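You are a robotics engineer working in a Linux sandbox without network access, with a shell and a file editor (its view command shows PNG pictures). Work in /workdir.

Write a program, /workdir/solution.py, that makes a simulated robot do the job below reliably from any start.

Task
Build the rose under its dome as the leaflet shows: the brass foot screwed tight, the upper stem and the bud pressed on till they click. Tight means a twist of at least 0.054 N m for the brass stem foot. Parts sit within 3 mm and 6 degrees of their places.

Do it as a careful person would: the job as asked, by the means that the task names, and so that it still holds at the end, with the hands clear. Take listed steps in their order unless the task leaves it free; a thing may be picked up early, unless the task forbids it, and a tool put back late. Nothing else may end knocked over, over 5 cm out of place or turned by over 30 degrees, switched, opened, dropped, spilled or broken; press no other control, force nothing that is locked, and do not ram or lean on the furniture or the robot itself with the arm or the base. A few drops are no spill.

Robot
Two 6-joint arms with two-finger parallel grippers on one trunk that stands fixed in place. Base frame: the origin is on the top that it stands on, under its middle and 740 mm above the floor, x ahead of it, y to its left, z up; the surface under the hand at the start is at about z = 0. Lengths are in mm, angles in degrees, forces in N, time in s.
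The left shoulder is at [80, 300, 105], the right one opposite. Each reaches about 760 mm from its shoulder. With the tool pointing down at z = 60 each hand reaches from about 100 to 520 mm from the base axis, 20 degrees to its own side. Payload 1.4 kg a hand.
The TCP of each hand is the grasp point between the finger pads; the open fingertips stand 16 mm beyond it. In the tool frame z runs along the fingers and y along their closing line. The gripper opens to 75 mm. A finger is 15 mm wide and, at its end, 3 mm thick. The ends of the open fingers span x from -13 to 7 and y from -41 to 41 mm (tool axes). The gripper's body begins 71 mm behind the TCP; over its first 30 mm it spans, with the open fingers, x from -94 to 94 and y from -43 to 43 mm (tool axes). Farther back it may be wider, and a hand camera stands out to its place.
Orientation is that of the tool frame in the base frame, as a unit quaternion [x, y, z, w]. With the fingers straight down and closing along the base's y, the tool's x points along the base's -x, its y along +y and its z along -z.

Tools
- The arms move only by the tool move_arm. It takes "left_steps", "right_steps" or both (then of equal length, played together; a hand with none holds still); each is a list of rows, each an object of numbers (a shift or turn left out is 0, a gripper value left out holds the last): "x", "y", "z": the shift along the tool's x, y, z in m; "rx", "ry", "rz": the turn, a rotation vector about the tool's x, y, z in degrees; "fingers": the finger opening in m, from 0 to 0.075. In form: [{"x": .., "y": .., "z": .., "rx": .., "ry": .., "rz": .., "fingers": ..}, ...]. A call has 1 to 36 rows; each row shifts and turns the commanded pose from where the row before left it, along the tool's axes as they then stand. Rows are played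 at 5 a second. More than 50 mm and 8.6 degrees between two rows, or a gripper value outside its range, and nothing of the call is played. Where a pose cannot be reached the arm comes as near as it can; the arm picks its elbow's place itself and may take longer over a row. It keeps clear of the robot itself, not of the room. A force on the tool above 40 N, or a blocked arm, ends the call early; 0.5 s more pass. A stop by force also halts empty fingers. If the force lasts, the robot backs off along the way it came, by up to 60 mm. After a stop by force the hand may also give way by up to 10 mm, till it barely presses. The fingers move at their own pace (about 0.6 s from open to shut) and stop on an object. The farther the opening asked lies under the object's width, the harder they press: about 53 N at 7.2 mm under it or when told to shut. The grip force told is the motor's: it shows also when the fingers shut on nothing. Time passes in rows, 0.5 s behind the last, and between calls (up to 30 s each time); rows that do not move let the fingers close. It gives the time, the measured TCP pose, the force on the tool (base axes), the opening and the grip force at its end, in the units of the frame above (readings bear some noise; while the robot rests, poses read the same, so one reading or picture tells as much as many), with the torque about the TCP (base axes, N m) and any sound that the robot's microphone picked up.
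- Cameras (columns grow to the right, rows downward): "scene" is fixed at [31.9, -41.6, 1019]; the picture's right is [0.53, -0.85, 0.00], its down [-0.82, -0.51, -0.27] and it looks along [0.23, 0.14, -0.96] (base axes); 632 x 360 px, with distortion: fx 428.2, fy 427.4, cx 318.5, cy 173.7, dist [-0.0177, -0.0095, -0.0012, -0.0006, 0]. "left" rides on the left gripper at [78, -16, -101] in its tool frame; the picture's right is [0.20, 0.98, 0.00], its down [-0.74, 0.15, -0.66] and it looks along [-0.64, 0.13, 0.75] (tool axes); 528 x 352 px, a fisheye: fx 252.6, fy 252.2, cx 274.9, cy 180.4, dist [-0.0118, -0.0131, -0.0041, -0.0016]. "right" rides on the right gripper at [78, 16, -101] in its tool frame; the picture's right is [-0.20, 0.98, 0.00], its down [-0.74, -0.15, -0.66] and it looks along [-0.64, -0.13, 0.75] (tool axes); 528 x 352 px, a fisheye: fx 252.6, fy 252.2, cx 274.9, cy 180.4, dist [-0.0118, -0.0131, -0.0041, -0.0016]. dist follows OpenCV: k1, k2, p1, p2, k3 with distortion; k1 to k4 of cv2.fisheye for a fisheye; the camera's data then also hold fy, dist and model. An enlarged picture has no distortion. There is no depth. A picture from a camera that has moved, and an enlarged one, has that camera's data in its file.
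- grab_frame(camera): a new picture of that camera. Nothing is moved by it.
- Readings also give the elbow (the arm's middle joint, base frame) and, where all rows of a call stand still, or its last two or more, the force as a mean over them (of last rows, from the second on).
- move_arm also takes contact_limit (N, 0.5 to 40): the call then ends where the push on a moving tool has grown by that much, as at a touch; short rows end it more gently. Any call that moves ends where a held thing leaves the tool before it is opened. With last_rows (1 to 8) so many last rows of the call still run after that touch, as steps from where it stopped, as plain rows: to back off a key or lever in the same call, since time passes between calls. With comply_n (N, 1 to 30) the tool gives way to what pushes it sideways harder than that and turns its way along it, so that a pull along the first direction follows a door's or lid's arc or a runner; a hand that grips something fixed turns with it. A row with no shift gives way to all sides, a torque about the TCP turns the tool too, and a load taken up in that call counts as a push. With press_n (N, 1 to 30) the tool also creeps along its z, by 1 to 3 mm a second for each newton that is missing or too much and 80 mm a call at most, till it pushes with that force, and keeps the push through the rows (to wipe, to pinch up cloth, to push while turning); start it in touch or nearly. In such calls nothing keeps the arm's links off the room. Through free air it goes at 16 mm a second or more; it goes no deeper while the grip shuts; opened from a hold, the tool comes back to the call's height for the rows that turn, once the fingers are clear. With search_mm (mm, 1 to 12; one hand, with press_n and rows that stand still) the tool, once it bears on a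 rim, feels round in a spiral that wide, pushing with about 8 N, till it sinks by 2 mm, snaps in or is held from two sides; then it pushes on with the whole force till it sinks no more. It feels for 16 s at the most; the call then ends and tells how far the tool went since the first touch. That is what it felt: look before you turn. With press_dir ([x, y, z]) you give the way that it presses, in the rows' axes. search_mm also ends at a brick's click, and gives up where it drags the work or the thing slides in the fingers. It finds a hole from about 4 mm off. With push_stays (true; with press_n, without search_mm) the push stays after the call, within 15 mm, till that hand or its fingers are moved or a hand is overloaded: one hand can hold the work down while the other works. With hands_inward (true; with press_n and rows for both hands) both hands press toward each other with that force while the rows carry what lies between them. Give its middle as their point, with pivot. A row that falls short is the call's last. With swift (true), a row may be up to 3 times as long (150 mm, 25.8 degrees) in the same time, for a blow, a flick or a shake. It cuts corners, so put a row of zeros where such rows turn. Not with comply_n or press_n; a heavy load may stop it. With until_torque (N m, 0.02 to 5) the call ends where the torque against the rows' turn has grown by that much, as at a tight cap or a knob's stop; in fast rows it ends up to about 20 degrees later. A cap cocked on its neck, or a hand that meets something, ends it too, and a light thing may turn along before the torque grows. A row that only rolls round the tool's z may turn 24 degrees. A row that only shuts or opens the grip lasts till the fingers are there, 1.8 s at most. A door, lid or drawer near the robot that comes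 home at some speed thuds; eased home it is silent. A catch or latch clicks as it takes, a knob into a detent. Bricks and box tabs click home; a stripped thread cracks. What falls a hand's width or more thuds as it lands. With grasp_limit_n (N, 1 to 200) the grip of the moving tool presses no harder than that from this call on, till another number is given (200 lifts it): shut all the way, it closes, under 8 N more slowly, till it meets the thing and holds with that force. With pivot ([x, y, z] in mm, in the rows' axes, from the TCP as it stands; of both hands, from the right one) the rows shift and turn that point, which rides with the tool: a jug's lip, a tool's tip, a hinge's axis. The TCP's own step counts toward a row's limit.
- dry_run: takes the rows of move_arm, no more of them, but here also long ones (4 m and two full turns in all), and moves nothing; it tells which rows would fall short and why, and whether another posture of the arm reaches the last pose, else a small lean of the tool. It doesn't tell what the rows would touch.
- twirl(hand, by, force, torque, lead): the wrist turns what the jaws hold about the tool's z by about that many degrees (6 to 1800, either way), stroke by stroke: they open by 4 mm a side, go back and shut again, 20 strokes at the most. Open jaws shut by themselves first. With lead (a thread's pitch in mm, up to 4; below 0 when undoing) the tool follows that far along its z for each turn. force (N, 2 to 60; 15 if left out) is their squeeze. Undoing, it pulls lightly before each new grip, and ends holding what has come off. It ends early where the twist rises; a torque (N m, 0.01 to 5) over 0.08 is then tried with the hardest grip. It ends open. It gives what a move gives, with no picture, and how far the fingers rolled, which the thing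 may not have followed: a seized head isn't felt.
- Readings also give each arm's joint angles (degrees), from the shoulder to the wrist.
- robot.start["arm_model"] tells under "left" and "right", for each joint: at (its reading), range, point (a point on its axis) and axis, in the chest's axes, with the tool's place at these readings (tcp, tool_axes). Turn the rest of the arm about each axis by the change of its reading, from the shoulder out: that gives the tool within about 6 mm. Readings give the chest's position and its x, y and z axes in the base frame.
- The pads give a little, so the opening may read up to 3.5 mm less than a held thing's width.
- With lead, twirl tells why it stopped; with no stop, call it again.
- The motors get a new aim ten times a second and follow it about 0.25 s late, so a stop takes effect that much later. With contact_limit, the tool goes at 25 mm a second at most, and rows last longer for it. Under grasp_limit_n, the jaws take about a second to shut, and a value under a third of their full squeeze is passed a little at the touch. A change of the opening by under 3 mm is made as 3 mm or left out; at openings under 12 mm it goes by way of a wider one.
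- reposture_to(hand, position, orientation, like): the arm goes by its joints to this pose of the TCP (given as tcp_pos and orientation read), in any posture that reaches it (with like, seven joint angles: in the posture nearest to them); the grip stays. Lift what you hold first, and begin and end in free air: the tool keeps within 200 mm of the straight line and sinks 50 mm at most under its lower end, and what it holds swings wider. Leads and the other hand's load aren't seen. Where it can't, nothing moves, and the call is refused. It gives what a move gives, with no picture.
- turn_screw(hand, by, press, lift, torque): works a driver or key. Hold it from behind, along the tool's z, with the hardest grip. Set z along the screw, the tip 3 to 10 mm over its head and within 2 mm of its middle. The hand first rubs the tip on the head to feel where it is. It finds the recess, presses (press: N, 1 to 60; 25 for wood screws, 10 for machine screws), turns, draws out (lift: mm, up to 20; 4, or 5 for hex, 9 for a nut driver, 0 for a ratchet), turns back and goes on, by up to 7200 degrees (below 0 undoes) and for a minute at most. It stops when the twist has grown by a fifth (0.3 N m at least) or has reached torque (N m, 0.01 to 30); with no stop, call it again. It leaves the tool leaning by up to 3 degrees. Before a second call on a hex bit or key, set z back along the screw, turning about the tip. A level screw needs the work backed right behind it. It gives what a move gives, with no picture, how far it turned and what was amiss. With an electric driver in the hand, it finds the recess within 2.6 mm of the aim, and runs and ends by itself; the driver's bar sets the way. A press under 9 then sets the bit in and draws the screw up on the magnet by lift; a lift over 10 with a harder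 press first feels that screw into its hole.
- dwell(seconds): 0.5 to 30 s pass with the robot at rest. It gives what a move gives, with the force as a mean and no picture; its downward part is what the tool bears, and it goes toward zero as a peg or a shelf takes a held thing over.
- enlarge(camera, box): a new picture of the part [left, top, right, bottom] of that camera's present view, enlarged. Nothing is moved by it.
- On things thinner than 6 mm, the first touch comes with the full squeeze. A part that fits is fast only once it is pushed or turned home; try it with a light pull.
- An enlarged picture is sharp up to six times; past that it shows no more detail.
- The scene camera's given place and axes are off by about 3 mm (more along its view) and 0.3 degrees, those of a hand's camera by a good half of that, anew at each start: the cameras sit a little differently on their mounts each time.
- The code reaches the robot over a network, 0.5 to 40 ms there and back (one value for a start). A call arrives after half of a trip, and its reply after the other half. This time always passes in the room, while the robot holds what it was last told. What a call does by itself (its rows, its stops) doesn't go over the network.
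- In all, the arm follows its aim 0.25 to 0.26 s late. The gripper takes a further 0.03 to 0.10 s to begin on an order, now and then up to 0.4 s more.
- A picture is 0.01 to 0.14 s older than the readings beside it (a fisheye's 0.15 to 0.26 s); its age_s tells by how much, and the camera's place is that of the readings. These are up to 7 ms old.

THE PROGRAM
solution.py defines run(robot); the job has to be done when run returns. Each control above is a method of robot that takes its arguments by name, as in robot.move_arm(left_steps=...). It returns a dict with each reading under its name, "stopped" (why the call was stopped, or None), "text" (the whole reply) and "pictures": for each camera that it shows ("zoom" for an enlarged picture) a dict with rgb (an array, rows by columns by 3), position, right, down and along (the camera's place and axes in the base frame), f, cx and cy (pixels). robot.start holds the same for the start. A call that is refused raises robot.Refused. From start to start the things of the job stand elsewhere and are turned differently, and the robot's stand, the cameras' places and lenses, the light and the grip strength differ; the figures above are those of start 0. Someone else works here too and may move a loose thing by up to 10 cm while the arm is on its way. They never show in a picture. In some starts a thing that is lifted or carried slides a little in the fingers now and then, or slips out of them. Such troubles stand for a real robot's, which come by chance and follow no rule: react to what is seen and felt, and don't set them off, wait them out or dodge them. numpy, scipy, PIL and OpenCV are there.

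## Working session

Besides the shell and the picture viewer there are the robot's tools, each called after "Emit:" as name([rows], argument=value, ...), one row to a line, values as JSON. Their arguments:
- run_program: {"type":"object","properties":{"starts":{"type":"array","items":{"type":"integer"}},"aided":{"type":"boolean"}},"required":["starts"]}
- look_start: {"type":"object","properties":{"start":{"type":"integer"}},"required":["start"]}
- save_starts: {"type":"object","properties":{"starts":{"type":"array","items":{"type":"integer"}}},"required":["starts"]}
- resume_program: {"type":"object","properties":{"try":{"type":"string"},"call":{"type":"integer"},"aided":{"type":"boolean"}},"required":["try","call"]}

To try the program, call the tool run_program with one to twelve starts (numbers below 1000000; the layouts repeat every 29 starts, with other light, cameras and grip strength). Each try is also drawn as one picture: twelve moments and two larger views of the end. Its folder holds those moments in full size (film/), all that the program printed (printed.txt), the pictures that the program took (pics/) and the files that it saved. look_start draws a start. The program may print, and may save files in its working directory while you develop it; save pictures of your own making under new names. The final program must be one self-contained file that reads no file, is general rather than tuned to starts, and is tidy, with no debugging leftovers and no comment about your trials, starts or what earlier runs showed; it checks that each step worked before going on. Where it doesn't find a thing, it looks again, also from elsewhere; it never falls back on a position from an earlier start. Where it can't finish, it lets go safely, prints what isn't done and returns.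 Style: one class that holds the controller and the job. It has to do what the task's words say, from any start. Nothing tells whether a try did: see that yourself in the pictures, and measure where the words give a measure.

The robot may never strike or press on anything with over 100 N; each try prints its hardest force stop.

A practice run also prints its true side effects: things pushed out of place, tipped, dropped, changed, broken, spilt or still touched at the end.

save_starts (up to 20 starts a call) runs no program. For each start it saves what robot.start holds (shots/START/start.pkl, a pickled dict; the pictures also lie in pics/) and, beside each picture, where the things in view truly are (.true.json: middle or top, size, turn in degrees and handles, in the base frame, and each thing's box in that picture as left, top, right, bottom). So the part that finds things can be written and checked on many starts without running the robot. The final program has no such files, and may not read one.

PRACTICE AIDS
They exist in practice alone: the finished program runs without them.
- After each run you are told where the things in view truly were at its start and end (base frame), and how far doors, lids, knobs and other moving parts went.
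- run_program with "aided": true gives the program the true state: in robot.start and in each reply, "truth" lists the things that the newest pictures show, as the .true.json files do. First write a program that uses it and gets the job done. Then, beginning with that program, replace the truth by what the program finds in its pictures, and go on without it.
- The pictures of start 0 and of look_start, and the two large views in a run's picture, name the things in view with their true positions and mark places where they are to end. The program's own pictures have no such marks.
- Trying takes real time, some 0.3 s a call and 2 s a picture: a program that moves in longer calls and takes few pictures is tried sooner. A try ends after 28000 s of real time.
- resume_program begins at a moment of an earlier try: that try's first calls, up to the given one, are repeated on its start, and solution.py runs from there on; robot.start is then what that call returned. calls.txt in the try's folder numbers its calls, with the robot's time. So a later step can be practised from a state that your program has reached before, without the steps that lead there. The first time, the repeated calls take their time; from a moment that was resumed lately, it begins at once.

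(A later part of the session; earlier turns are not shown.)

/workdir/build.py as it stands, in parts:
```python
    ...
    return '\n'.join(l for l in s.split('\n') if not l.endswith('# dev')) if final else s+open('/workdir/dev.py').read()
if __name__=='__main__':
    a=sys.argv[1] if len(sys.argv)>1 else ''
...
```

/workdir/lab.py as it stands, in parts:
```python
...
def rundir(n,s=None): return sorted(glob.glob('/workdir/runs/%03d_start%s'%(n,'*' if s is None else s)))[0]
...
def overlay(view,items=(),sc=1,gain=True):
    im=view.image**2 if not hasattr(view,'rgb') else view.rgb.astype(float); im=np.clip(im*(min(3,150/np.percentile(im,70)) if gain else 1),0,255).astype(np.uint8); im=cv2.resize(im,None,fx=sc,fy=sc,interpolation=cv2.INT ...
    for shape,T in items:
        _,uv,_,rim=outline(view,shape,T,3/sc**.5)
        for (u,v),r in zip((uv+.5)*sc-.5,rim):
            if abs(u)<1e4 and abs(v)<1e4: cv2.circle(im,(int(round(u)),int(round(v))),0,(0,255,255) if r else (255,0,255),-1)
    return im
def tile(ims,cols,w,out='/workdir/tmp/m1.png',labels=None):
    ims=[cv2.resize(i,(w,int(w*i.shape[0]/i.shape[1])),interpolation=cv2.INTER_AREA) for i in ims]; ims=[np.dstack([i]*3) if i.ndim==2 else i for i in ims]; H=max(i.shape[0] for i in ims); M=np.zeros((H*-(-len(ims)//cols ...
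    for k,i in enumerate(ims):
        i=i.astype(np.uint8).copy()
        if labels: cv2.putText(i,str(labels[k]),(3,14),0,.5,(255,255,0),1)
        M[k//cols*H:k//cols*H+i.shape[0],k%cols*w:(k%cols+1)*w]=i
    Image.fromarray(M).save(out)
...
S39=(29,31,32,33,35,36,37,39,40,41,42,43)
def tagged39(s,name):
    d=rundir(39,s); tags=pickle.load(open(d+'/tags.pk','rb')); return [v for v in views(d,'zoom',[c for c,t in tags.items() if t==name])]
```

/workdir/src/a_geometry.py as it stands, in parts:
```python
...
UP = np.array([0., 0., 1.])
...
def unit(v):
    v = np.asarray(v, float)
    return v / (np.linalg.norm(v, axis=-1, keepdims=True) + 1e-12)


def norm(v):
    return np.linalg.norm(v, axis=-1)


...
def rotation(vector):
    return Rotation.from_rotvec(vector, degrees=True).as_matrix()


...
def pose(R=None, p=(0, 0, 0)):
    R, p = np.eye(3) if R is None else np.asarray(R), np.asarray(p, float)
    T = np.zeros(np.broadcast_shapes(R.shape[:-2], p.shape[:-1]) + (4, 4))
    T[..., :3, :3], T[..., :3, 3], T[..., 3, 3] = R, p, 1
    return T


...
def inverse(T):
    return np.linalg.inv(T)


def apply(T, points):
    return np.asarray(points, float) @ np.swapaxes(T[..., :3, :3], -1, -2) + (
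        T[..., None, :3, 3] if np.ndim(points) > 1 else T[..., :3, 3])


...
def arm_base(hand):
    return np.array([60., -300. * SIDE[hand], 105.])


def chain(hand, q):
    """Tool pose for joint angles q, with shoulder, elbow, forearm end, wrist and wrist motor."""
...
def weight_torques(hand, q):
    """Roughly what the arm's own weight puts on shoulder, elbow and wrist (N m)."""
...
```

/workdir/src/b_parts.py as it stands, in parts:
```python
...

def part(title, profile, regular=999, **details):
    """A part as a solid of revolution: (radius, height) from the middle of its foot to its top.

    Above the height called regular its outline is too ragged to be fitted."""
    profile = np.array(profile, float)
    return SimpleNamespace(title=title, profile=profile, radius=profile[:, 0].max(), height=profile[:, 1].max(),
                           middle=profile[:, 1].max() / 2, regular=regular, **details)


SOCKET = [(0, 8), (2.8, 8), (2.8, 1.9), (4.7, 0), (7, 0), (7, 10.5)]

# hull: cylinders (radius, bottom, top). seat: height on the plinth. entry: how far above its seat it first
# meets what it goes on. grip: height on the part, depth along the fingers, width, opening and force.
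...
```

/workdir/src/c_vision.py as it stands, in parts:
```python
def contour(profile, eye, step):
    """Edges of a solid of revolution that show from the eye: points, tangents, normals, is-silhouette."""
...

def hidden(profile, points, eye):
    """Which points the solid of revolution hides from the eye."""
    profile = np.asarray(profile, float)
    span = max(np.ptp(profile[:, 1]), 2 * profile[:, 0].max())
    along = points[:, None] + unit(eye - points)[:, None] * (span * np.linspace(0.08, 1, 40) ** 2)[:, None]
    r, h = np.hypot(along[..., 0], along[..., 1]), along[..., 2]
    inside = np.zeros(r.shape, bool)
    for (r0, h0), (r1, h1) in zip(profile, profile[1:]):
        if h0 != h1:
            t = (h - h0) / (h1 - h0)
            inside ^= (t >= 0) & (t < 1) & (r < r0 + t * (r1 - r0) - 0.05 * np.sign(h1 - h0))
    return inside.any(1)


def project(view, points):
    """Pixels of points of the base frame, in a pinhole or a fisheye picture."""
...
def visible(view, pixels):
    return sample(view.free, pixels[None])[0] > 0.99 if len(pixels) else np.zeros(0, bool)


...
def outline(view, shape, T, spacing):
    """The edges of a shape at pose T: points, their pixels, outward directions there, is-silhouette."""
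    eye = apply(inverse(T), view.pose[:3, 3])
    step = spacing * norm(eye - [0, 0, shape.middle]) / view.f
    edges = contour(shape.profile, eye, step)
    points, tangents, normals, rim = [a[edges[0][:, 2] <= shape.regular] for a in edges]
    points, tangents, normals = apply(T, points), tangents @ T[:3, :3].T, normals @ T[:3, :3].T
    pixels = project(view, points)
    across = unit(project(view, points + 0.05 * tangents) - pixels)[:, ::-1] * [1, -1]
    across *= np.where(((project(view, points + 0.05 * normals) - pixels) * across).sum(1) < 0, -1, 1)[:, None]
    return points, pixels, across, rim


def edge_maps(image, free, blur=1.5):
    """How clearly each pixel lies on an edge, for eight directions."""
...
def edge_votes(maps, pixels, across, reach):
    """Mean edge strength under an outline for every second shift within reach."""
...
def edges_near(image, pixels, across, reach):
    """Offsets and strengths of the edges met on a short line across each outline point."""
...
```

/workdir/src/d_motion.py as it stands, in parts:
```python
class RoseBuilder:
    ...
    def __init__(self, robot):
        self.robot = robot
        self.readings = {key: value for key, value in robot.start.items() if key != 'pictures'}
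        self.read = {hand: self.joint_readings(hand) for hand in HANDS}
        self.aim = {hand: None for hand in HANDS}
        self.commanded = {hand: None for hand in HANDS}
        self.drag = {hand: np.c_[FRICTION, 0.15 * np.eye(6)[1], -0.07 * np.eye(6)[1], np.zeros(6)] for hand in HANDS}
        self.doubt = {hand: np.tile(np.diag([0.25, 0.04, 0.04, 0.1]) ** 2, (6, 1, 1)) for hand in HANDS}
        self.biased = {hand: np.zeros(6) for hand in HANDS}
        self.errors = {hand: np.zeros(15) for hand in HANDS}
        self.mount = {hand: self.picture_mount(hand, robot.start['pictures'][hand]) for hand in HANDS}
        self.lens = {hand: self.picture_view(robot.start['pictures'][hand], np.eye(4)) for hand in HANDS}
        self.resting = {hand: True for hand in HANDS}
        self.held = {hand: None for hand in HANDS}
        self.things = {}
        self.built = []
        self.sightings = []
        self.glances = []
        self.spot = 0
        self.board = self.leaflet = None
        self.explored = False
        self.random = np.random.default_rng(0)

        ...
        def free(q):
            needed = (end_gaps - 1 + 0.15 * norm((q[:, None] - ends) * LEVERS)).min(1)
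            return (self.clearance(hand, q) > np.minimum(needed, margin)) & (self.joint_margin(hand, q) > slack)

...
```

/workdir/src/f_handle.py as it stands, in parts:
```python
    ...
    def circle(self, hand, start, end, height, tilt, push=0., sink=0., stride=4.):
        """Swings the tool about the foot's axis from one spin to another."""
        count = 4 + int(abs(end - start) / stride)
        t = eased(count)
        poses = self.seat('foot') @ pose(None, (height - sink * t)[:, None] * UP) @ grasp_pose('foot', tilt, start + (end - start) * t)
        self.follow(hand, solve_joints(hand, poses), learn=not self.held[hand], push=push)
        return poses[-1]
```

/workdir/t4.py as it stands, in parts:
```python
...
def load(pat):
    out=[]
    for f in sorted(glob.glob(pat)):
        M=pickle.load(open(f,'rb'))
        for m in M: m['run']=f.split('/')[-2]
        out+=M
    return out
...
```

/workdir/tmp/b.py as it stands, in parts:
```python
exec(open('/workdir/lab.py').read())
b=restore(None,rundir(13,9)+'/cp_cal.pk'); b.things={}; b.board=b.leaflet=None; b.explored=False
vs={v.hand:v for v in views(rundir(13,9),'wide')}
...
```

View /workdir/tmp/m1.png

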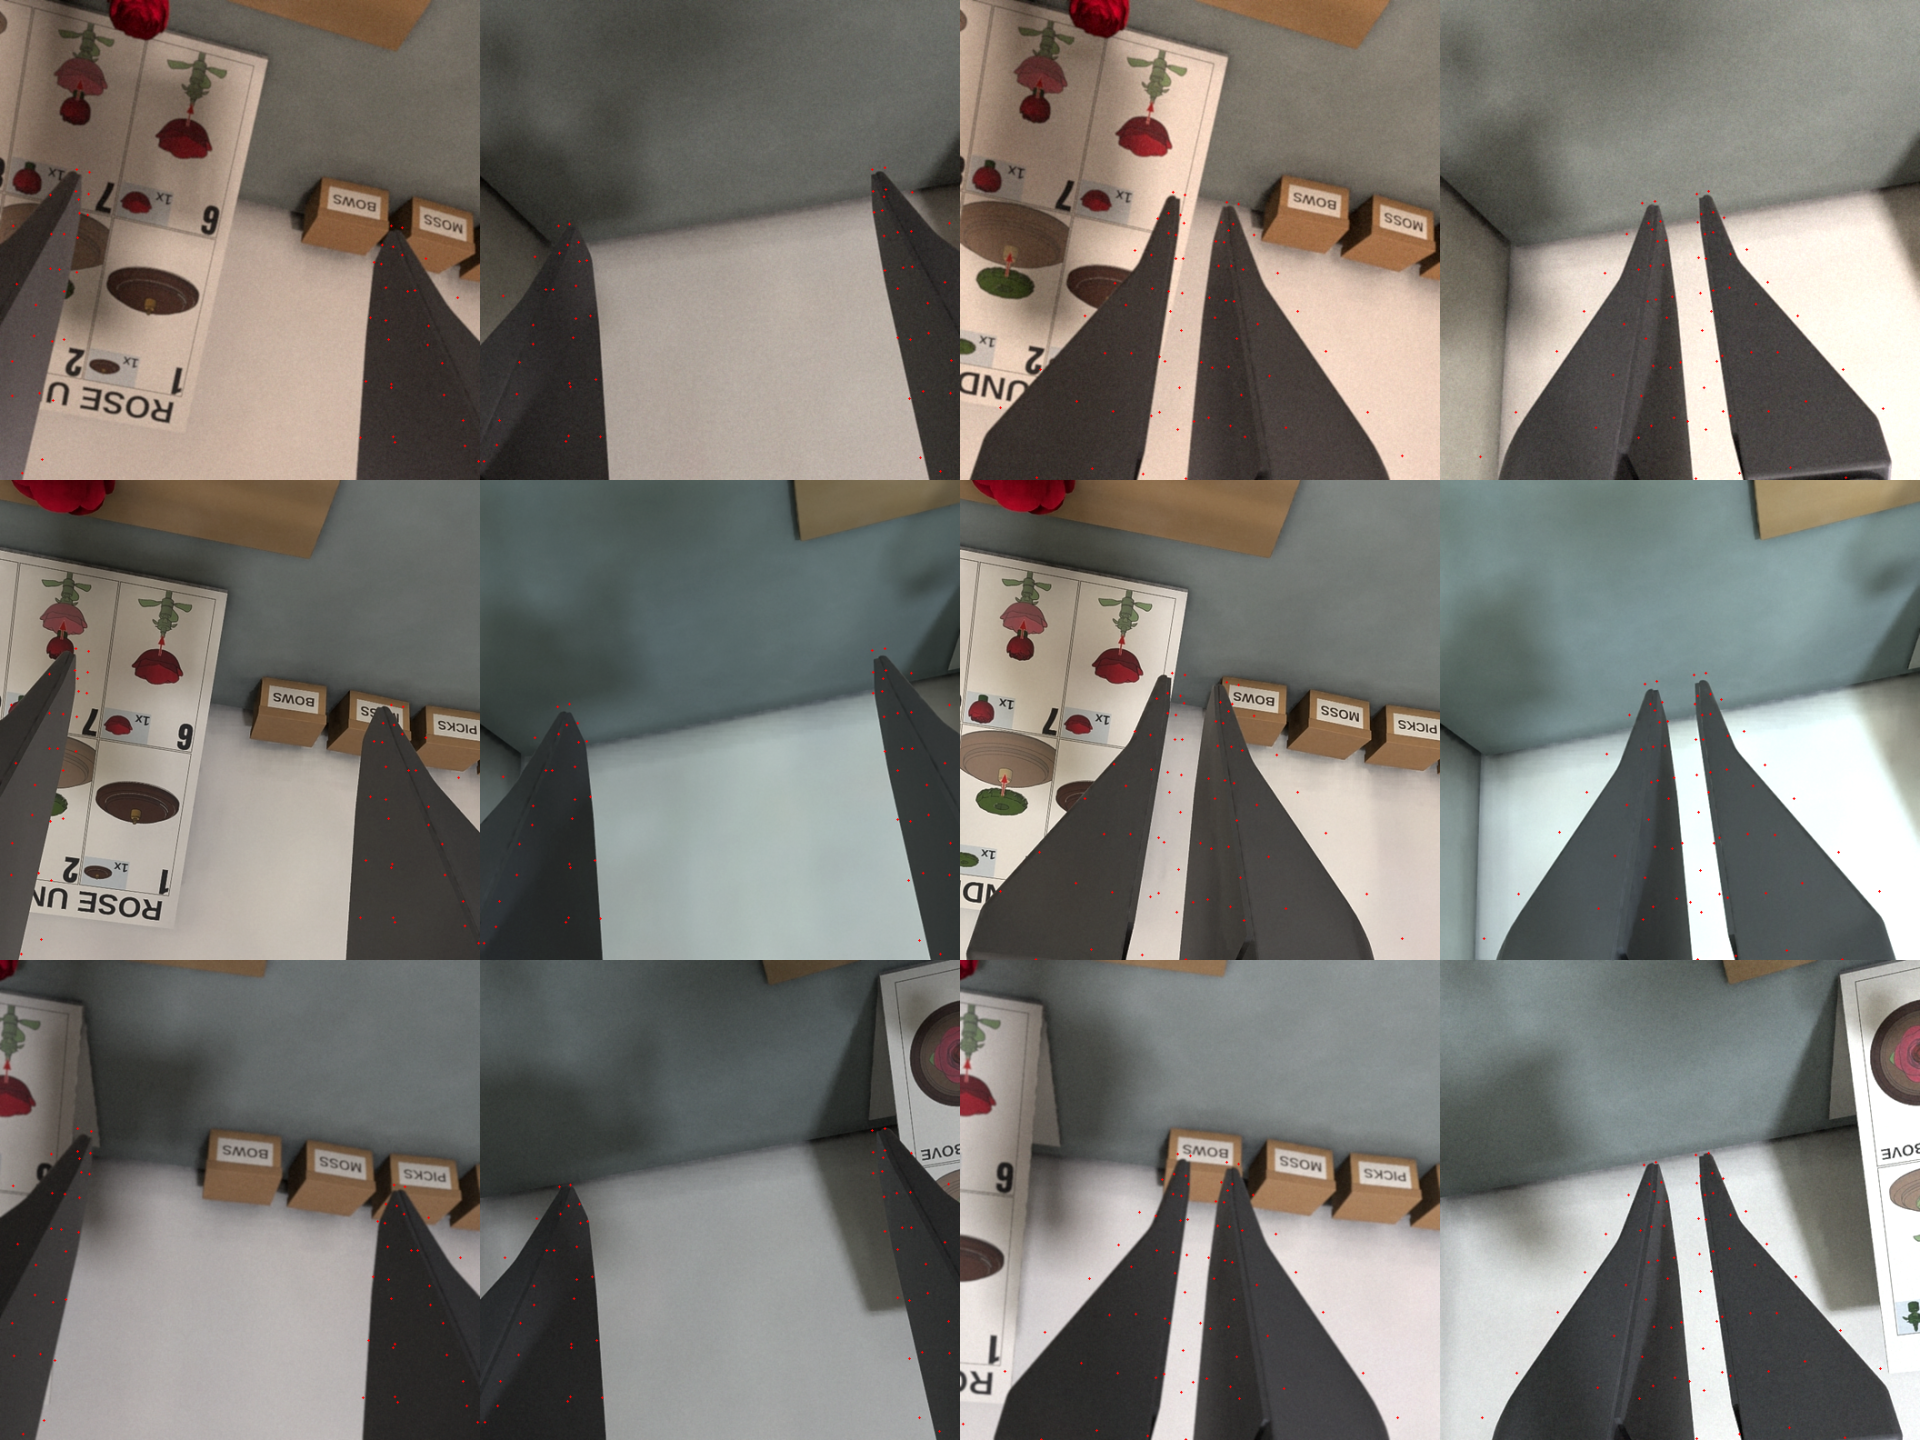

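```bash
cd /workdir; python - <<'E'
s=open('src/c_vision.py').read()
a=s.index("    edges = contour(shape.profile, eye, step)"); b=s.index("    points, tangents, normals = apply(T, points), tangents")
s=s[:a]+'''    edges = [strung(corners, step) for corners in shape.wires]
    if shape.profile is not None:
        round_edges = contour(shape.profile, eye, step)
        edges.append([a[round_edges[0][:, 2] <= shape.regular] for a in round_edges])
    points, tangents, normals, rim = map(np.concatenate, zip(*edges))
'''+s[b:]
s=s.replace('''def hidden(profile''','''def strung(corners, step):
    """Edges along a polygon, in the same form."""
    corners = np.asarray(corners, float)
    ends = np.r_[0, np.cumsum(norm(np.diff(corners, axis=0)))]
    count = 1 + int(ends[-1] / step)
    at = (np.arange(count) + 0.5) * ends[-1] / count
    k = np.searchsorted(ends, at) - 1
    tangents = unit(corners[k + 1] - corners[k])
    return corners[k] + (at - ends[k])[:, None] * tangents, tangents, np.cross(tangents, UP), np.ones(count, bool)


def hidden(profile''')
open('src/c_vision.py','w').write(s)
s=open('src/b_parts.py').read()
s=s.replace("def part(title, profile, regular=999, **details):","def part(title, profile, regular=999, wires=(), **details):").replace("regular=regular, **details)","regular=regular, wires=wires, **details)")
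s=s.replace('''

SOCKET =''','''

def wire_frame(*wires):
    """A shape that is known by some of its edges, each a polygon."""
    return SimpleNamespace(profile=None, wires=wires, middle=0)


SOCKET =''')
open('src/b_parts.py','w').write(s)
E
cat > tmp/a.py <<'E'
exec(open('/workdir/lab.py').read())
D=[]
for s in S39:
    A,B=tagged39(s,'finger75'),tagged39(s,'finger10')
    for a,b in zip(A,B):
        for v in (a,b):
            v.pose=inverse(v.tool)@v.pose; v.free[:]=0; v.free[3:-3,3:-3]=1
        D.append((s,[a,b]))
pickle.dump(D,open('/workdir/tmp/fing.pk','wb'))
ims=[]
for s,(a,b) in D[2:4]:
    for v in (a,b):
        im=overlay(v,sc=3)
        for y in (-1,1):
            c=((project(v,np.array([3,y*(v.opening/2+2),4.]))+.5)*3).astype(int); ims.append(np.pad(im,((300,300),(300,300),(0,0)))[c[1]+100:c[1]+550,c[0]+120:c[0]+480])
tile(ims,4,400)
E
python tmp/a.py
```

```text
(no output)
```

View /workdir/tmp/m1.png

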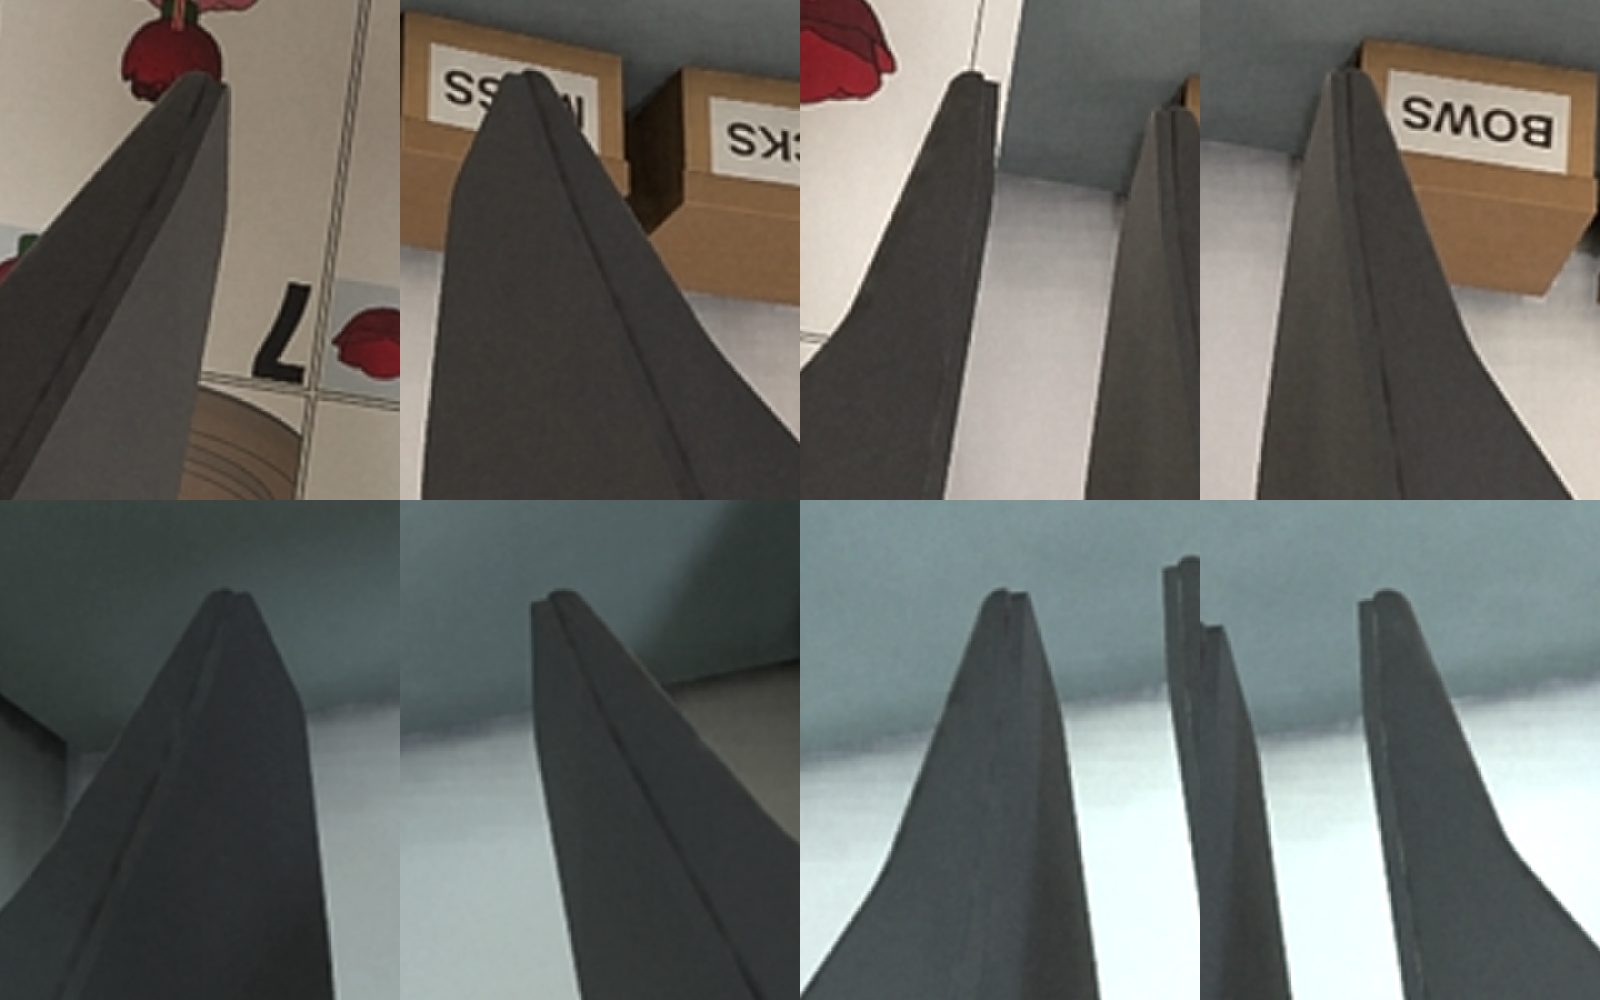

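```bash
cd /workdir; cat > tmp/a.py <<'E'
exec(open('/workdir/lab.py').read())
D=pickle.load(open('/workdir/tmp/fing.pk','rb'))
C=np.array([(7,19,-30),(7,8.5,-8),(7,3.3,15),(3,0,15),(-22,0,-7),(-42,0,-30)],float); C0=C.copy()
def model(C,v,w,n=(30,24,3,14,30)):
    P=[];Tn=[]
    for s in (-1,1):
        K=C*[1,s,1]+[0,s*w/2,0]
        for k in range(5):
            if k>2 and s*v.pose[1,3]>w/2: continue
            t=(np.arange(n[k])+.5)/n[k]; P.append(K[k]+t[:,None]*(K[k+1]-K[k])); Tn.append(np.tile(unit(K[k+1]-K[k]),(n[k],1)))
    return np.concatenate(P),np.concatenate(Tn)
def pix(v,P,e): return project(v,P@rotation(e[3:6]).T+e[:3])
E=np.zeros((len(D),7))
for i,(s,vs) in enumerate(D):
    v=vs[0]; v.edges=edge_maps(v.image,v.free); P,Tn=model(C,v,75); px=project(v,P); ac=unit(project(v,P+.05*Tn)-px)[:,::-1]*[1,-1]
    V=edge_votes(v.edges,px,ac,30); a,b=np.unravel_index(V.argmax(),V.shape); E[i,:3]=v.pose[:3,:2]@(np.array([2*b-30,2*a-30])*125/v.f)
for it,w in enumerate((8,8,6,6,4,4,3,3,2,2,1.5,1.2,1,1,.8,.8)):
    n=18+7*len(D); H=np.zeros((n,n)); g=np.zeros(n); qs=[]
    for i,(s,vs) in enumerate(D):
        for j,v in enumerate(vs):
            def f(C,e): return pix(v,model(C,v,75 if j==0 else v.opening+e[6])[0],e)
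            P,Tn=model(C,v,75 if j==0 else v.opening+E[i,6]); px=f(C,E[i]); ac=unit(pix(v,P+.05*Tn,E[i])-px)[:,::-1]*[1,-1]; ok=visible(v,px)
            J=np.c_[np.stack([((f(C+.01*d.reshape(6,3),E[i])-px)*ac).sum(1)/.01 for d in np.eye(18)],1),np.stack([((f(C,E[i]+.01*d)-px)*ac).sum(1)/.01 for d in np.eye(7)],1)][ok]
            off,st=edges_near(v.image,px[ok],ac[ok],int(2.5*w+2)); m=st*np.exp(-.5*(off/w)**2); tot=m.sum(1); wt=tot/(tot+.15)*np.minimum(tot,1)/(1.5*max(w,1))**2
            ix=np.r_[0:18,18+7*i:25+7*i]; H[np.ix_(ix,ix)]+=J.T@(J*wt[:,None]); g[ix]+=J.T@(wt*(m*off).sum(1)/(tot+1e-9)); qs.append(m.max(1).mean())
    sd=np.r_[np.full(18,3.),np.tile([2,2,2,.25,.25,.25,.4],len(D))]; H+=np.diag(sd**-2.); g+=np.r_[(C0-C).ravel(),-E.ravel()]/sd**2
    x=np.linalg.solve(H+np.eye(n)*.5,g); C+=x[:18].reshape(6,3); E+=x[18:].reshape(-1,7)
print(C,np.round(qs,2)); 
for (s,vs),e in zip(D,E):
    v=vs[0]; T=inverse(pose(rotation(e[3:6]),e[:3]))@v.pose; b=pickle.load(open(rundir(39,s)+'/cp_far.pk','rb'))[1]; h=v.hand
    print(s,h[0],e,'given',v.pose[:3,3],'finger',T[:3,3],'plinth',(b['mount'][h]@pose(None,b['errors'][h][6:9]))[:3,3])
print(E.mean(0),E.std(0))
ims=[]
for (s,vs),e in list(zip(D,E))[2:4]:
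    for j,v in enumerate(vs):
        im=overlay(v,sc=2)
        for p in (pix(v,model(C,v,75 if j==0 else v.opening+e[6])[0],e)+.5)*2: cv2.circle(im,tuple(p.astype(int).tolist()),1,(255,0,0),-1)
        ims.append(im[300:])
tile(ims,2,900); pickle.dump((C,E),open('/workdir/tmp/fingfit.pk','wb'))
E
python tmp/a.py
```

```text
[[  6.04  15.78 -31.35]
 [  5.87   7.67 -11.59]
 [  5.53   2.57  17.76]
 [ -2.02   0.09  19.61]
 [-17.86   0.06   2.08]
 [-44.68   1.88 -27.5 ]] [0.85 0.89 0.89 0.94 0.87 0.9  0.87 0.92 0.88 0.89 0.88 0.93 0.67 0.74 0.8  0.63 0.85 0.91 0.88 0.85 0.88 0.9  0.9  0.85 0.92 0.92 0.88 0.85 0.86 0.93 0.86 0.91 0.89 0.88 0.91 0.92 0.79 0.91 0.89 0.9  0.72 0.82 0.83
 0.85 0.89 0.92 0.75 0.91]
29 l [ 1.9  -1.32 -2.74 -0.19  0.01  0.16 -0.04] given [  76.96  -16.61 -100.4 ] finger [ 75.04 -15.19 -97.7 ] plinth [  77.74  -17.09 -101.95]
29 r [-1.57  0.22  3.07 -0.06 -0.    0.09  0.01] given [  77.48   16.03 -100.15] finger [  79.07   15.8  -103.21] plinth [  81.16   17.71 -106.76]
31 l [-0.2  -2.91  0.89  0.11  0.03 -0.09 -0.01] given [  78.17  -16.84 -100.35] finger [  78.45  -13.99 -101.17] plinth [  79.88  -15.52 -103.29]
31 r [-0.22  0.07 -0.67  0.11  0.03  0.14  0.09] given [  77.96   15.9  -100.25] finger [ 78.27  15.44 -99.57] plinth [ 78.73  15.92 -99.99]
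32 l [ 0.09  0.37 -0.35  0.02 -0.1  -0.07  0.16] given [  78.19  -15.55 -100.54] finger [  77.94  -15.86 -100.32] plinth [  79.24  -16.56 -102.1 ]
32 r [ 1.68  0.85 -0.8  -0.05  0.06 -0.04 -0.08] given [  77.81   16.66 -100.33] finger [ 76.23  15.95 -99.44] plinth [  77.74   16.23 -100.08]
33 l [ 0.71 -1.79 -0.51  0.22  0.07 -0.26 -0.1 ] given [  78.17  -16.78 -100.61] finger [ 77.65 -15.02 -99.94] plinth [  78.5   -15.94 -101.24]
33 r [-0.94  0.74  2.8  -0.07 -0.06  0.05  0.09] given [  77.77   15.53 -100.2 ] finger [  78.61   14.84 -103.07] plinth [  79.47   15.18 -102.01]
35 l [ 1.54 -0.49  0.31 -0.05  0.04 -0.13  0.02] given [  77.67  -15.29 -100.49] finger [  76.22  -14.53 -100.77] plinth [  76.78  -15.02 -101.26]
35 r [ 0.08  1.13  1.52 -0.16 -0.03  0.2   0.06] given [  77.78   16.43 -100.04] finger [  77.7    15.31 -101.56] plinth [  78.73   15.94 -102.52]
36 l [-0.83  1.26  0.17 -0.13  0.07 -0.23  0.02] given [  77.8   -15.25 -100.29] finger [  78.82  -15.99 -100.4 ] plinth [  78.71  -16.56 -100.21]
36 r [ 2.1   0.52 -1.17  0.27  0.08  0.05 -0.08] given [  77.53   16.59 -100.07] finger [ 75.59  15.54 -98.86] plinth [  77.35   16.53 -100.57]
37 l [ 0.26 -0.51 -1.51 -0.08 -0.1  -0.09 -0.07] given [  76.89  -16.04 -100.32] finger [ 76.48 -15.27 -98.97] plinth [  77.4   -15.52 -100.75]
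37 r [-0.53  0.45 -1.03  0.01 -0.03  0.17 -0.01] given [  77.2    16.17 -100.17] finger [ 77.72  15.47 -99.19] plinth [  78.51   16.15 -100.4 ]
39 l [-3.26 -0.27  0.24  0.22  0.06 -0.08  0.08] given [  77.05  -15.09 -100.47] finger [  80.42  -15.08 -100.58] plinth [  79.75  -15.13 -101.68]
39 r [ 0.7  -0.45  1.26  0.2   0.09  0.08  0.06] given [ 77.39  16.44 -99.87] finger [  76.86   16.43 -101.07] plinth [  77.83   17.42 -100.78]
40 l [ 0.24 -0.19  1.26  0.02 -0.12 -0.18  0.08] given [  77.08  -16.52 -100.25] finger [  76.69  -16.12 -101.66] plinth [  77.7   -16.56 -100.25]
40 r [-1.27  0.47 -0.5  -0.07 -0.05  0.24  0.19] given [  77.28   15.69 -100.4 ] finger [ 78.54  15.   -99.95] plinth [  78.99   16.12 -100.83]
41 l [-0.88  0.99 -0.01 -0.06  0.03 -0.09  0.03] given [  76.96  -15.26 -100.39] finger [  77.93  -16.02 -100.35] plinth [  78.62  -16.42 -100.93]
41 r [-1.4   0.27  2.67  0.06 -0.06  0.22 -0.13] given [ 77.43  16.6  -99.83] finger [  78.79   15.91 -102.59] plinth [  79.29   16.76 -102.46]
42 l [-1.34  0.16  0.22  0.03 -0.06  0.04 -0.09] given [  77.88  -15.2  -100.6 ] finger [  79.1   -15.47 -100.91] plinth [  78.73  -15.46 -100.39]
42 r [ 1.82 -0.95  1.06  0.07 -0.1   0.15 -0.01] given [  77.86   16.44 -100.21] finger [  75.9    17.07 -101.42] plinth [  76.68   17.73 -101.94]
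43 l [-2.67  1.15  1.95 -0.    0.14 -0.04  0.02] given [  76.62  -15.98 -100.37] finger [  79.56  -17.07 -102.12] plinth [  80.63  -17.46 -105.07]
43 r [ 0.76  0.33 -1.76  0.22  0.04  0.07  0.24] given [ 77.3   15.97 -99.97] finger [ 76.63  15.17 -98.22] plinth [ 77.72  14.94 -99.81]
[-0.13  0.    0.27  0.03  0.    0.02  0.02] [1.39 0.97 1.46 0.13 0.07 0.14 0.09]
```

View /workdir/tmp/m1.png

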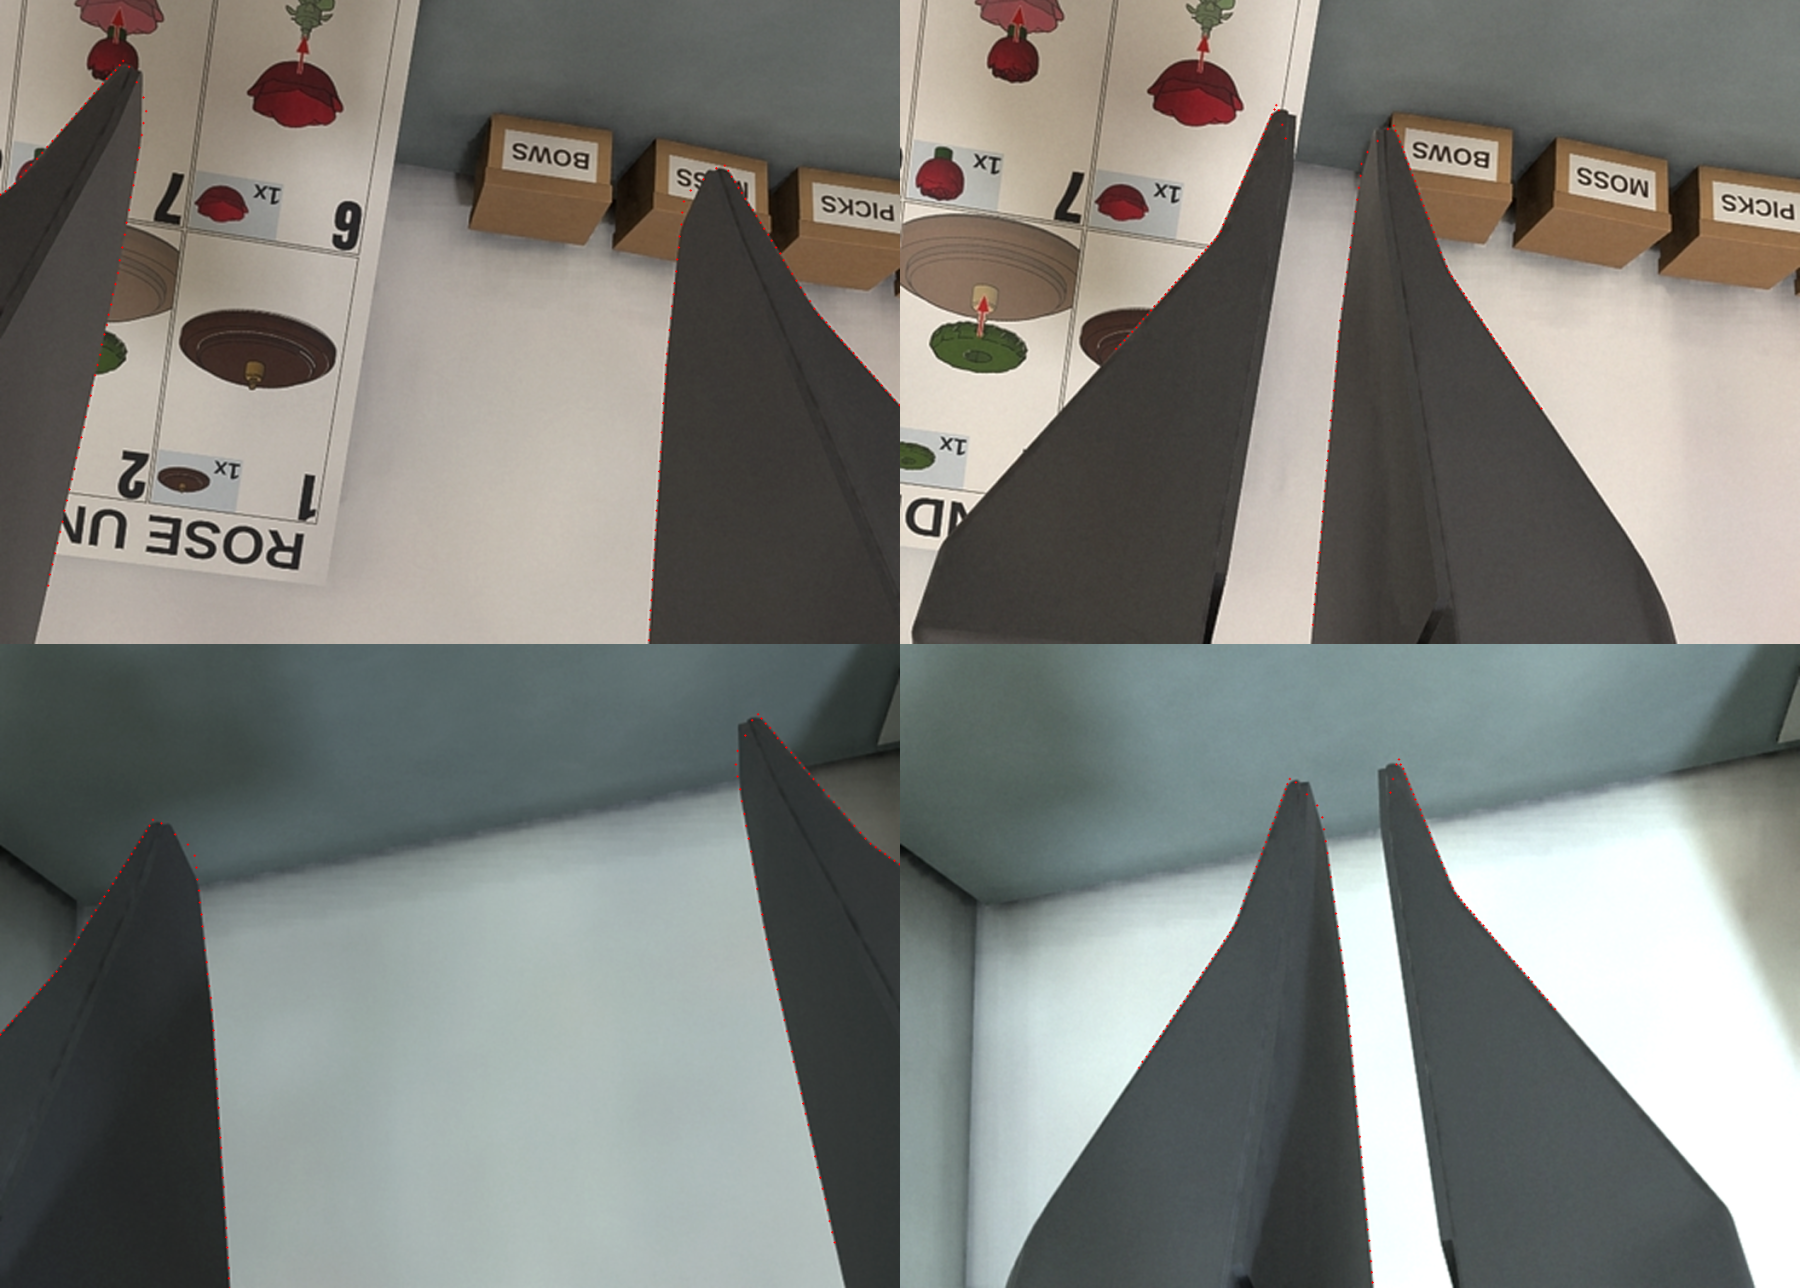

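```bash
cd /workdir; python - <<'E'
s=open('tmp/a.py').read()
s=s.replace("C=np.array([(7,19,-30),(7,8.5,-8),(7,3.3,15),(3,0,15),(-22,0,-7),(-42,0,-30)],float)","C=np.array([(6,15.8,-31.4),(5.9,7.7,-11.6),(5.6,3.2,14),(5.6,2.5,15.8),(5.6,1.2,15.8),(-1.5,0,14),(-17.9,0,2.1),(-19,0,-1),(-44.7,1.9,-27.5)],float)")
s=s.replace("n=(30,24,3,14,30)","n=(30,24,0,2,0,12,0,30)").replace("range(5):","range(8):").replace("if k>2 and","if not n[k] or k>4 and").replace("reshape(6,3)","reshape(9,3)").replace("np.eye(18)","np.eye(27)").replace("n=18+","n=27+").replace("0:18,18+7*i:25+7*i","0:27,27+7*i:34+7*i").replace("np.full(18,3.)","np.repeat([1,1,.5,.3,.3,1,2,2,2],3)").replace("x[:18]","x[:27]").replace("x[18:]","x[27:]")
s=s.replace("    print(s,h[0],e,","    0 and print(s,h[0],e,")
open('tmp/fingfit.py','w').write(s)
E
python tmp/fingfit.py
```

```text
[[  6.07  15.68 -31.45]
 [  5.9    7.63 -11.86]
 [  5.56   3.2   14.  ]
 [  5.68   2.5   15.84]
 [  5.69   1.2   15.85]
 [ -3.99  -0.03  16.42]
 [-17.85   0.09   2.06]
 [-19.72   0.18  -0.34]
 [-44.52   1.86 -27.66]] [0.89 0.94 0.93 0.98 0.9  0.95 0.92 0.98 0.9  0.93 0.93 0.98 0.72 0.76 0.83 0.64 0.9  0.97 0.94 0.88 0.92 0.95 0.95 0.9  0.98 0.98 0.93 0.89 0.89 0.98 0.91 0.96 0.92 0.93 0.95 0.98 0.82 0.95 0.94 0.95 0.76 0.86 0.86
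 0.9  0.94 0.97 0.79 0.97]
[-0.14  0.01  0.54  0.02 -0.    0.02  0.05] [1.39 0.98 1.46 0.13 0.07 0.14 0.09]
```

View /workdir/tmp/m1.png

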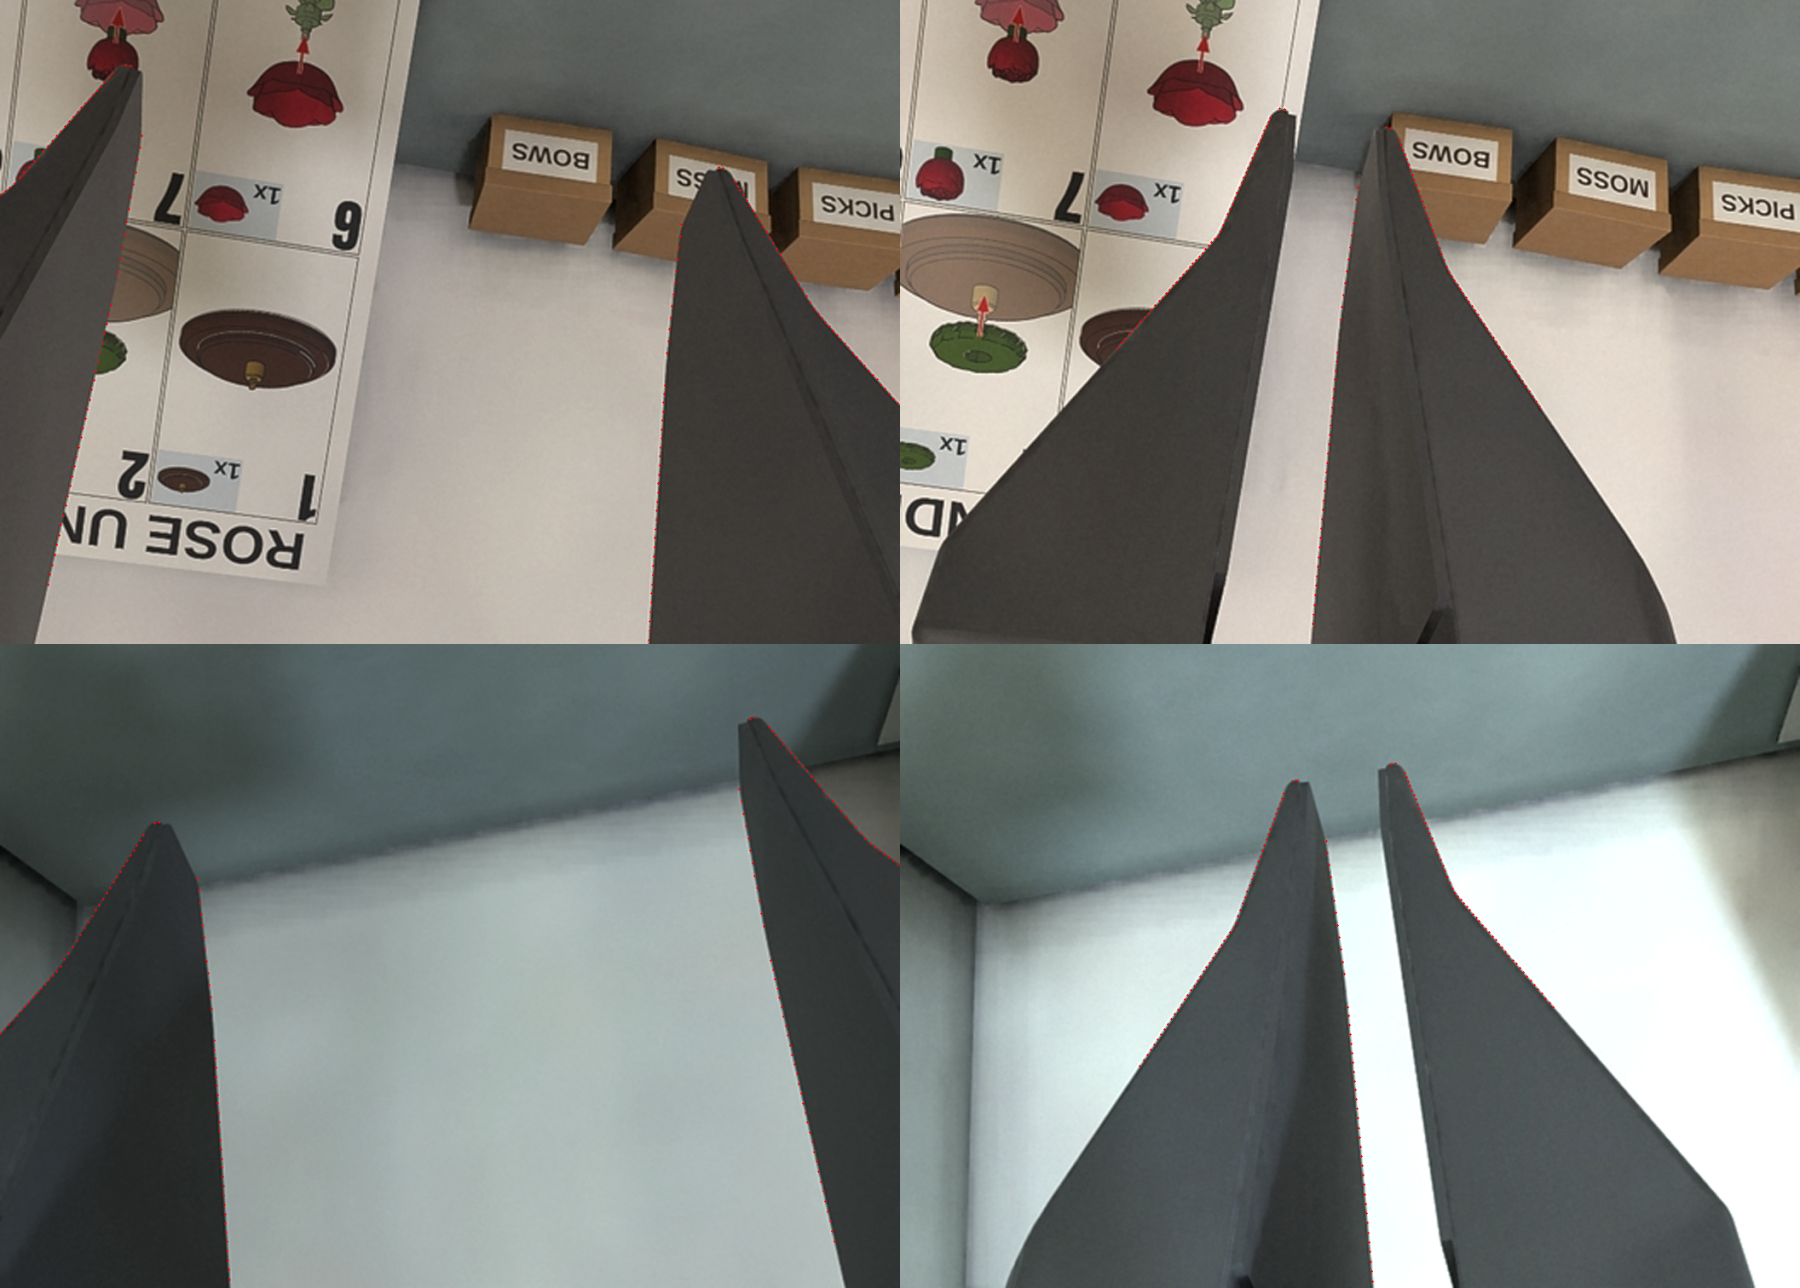

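```bash
cd /workdir; cat > tmp/cal.py <<'E'
exec(open('/workdir/lab.py').read())
D=pickle.load(open('/workdir/tmp/fing.pk','rb')); C,E=pickle.load(open('/workdir/tmp/fingfit.pk','rb')); G=[]
for (s,vs),e in zip(D,E):
    v=vs[0]; M=inverse(pose(rotation(e[3:6]),e[:3]))@v.pose; f=rundir(39,s)+'/cp_cal.pk'
    b=pickle.load(open(f if os.path.exists(f) else f.replace('cal','far'),'rb'))[1]; h=v.hand
    own=[x for x in b['sightings'] if x.hand==h]; c=np.array(b['truth']['plinth']['centre'],float); c[2]=29
    G.append((s,h,M,np.array([x.links for x in own]),np.array([x.seen for x in own]),c))
pickle.dump(G,open('/workdir/tmp/G.pk','wb'))
base=dict(off=[2.5]*6,mt=[.4]*3,mr=[.2]*3,bend=[.05,.15,.25],bt=[0]*3,br=[0]*2,gain=[0]*6,sc=[0],ln=[0]*3,tw=[0]*3)
def res(x,g,sd):
    s,h,M,L,seen,c=g; p={};k=0
    for n,v in sd.items(): p[n]=x[k:k+len(v)]*v; k+=len(v)
    q=L+p['off']+(weight_torques(h,L)*p['bend'])@np.eye(6)[1:4]+p['gain']*(L-[30,0,100,50,90,0])/100
    T,(sh,el,fo,wr,_)=chain(h,q); T[:,:3,3]+=p['ln'][0]*unit(el-sh)+p['ln'][1]*unit(fo-el)+p['ln'][2]*unit(wr-fo)
    B=pose(None,arm_base(h)); S=seen.copy(); S[:,:3,3]*=1+p['sc'][0]/100
    T=B@pose(rotation(np.r_[p['br'],0]),p['bt'])@inverse(B)@T@pose(rotation(p['tw']))@M@pose(rotation(p['mr']),p['mt'])@S
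    noise=.25+norm(seen[:,:3,3])[:,None]/600
    return np.r_[x,((T[:,:3,3]+20*T[:,:3,2]-c)/noise).ravel(),(np.degrees(T[:,:2,2])/.25).ravel()]
def test(**k):
    sd={n:np.array(v,float) for n,v in {**base,**k}.items()}; n=sum(map(len,sd.values())); ev=0; X=[];R=[]
    for g in G:
        x=np.zeros(n)
        for _ in range(3):
            r=res(x,g,sd); J=np.stack([(res(x+1e-4*e,g,sd)-r)/1e-4 for e in np.eye(n)],1); x-=np.linalg.lstsq(J,r,rcond=None)[0]
        r=res(x,g,sd); ev+=r@r+np.linalg.slogdet(J.T@J)[1]; X.append(x*np.concatenate(list(sd.values()))); R.append(r[n:].std())
    X=np.array(X); o=0; t=''
    for a,v in sd.items():
        if a in k: t+=' %s mean %s sd %s'%(a,X[:,o:o+len(v)].mean(0),X[:,o:o+len(v)].std(0))
        o+=len(v)
    print('%.0f rms %.2f'%(ev/len(G),np.mean(R)),t); return X
if __name__=='__main__':
    test(); test(bt=[3]*3); test(br=[.5]*2); test(gain=[1]*6); test(sc=[.5]); test(ln=[2]*3); test(tw=[.5]*3); test(bend=[.2,.4,.8]); test(mt=[2]*3)
    test(bt=[3]*3,br=[.5]*2,gain=[1]*6,sc=[.5],ln=[2]*3,tw=[.5]*3,bend=[.2,.4,.8])
E
python tmp/cal.py
```

```text
153 rms 1.32 
105 rms 0.92  bt mean [-0.92 -0.05  0.43] sd [3.36 4.14 1.29]
136 rms 1.10  br mean [ 0.07 -0.59] sd [0.32 0.34]
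129 rms 1.04  gain mean [ 0.35  0.64  0.39 -0.13 -0.01 -0.  ] sd [1.16 0.9  0.48 0.57 0.36 0.19]
127 rms 1.14  sc mean [-0.57] sd [0.78]
141 rms 1.21  ln mean [ 1.04  0.72 -0.2 ] sd [1.73 1.62 1.09]
153 rms 1.29  tw mean [ 0.03 -0.08 -0.02] sd [0.17 0.33 0.27]
151 rms 1.28  bend mean [0.06 0.15 0.24] sd [0.12 0.18 0.54]
125 rms 1.11  mt mean [ 0.19  0.15 -1.73] sd [0.72 2.29 2.35]
99 rms 0.40  bend mean [0.06 0.03 0.15] sd [0.03 0.12 0.27] bt mean [-0.39  0.04 -0.39] sd [2.46 3.03 0.65] br mean [ 0.03 -0.67] sd [0.15 0.25] gain mean [ 0.13  0.09  0.13 -0.   -0.18  0.  ] sd [0.33 0.14 0.26 0.16 0.25 0.14] sc mean [-0.34] sd [0.22] ln mean [0.29 0.09 0.07] sd [0.4  0.77 0.58] tw mean [-0.02 -0.15  0.01] sd [0.09 0.1  0.09]
```

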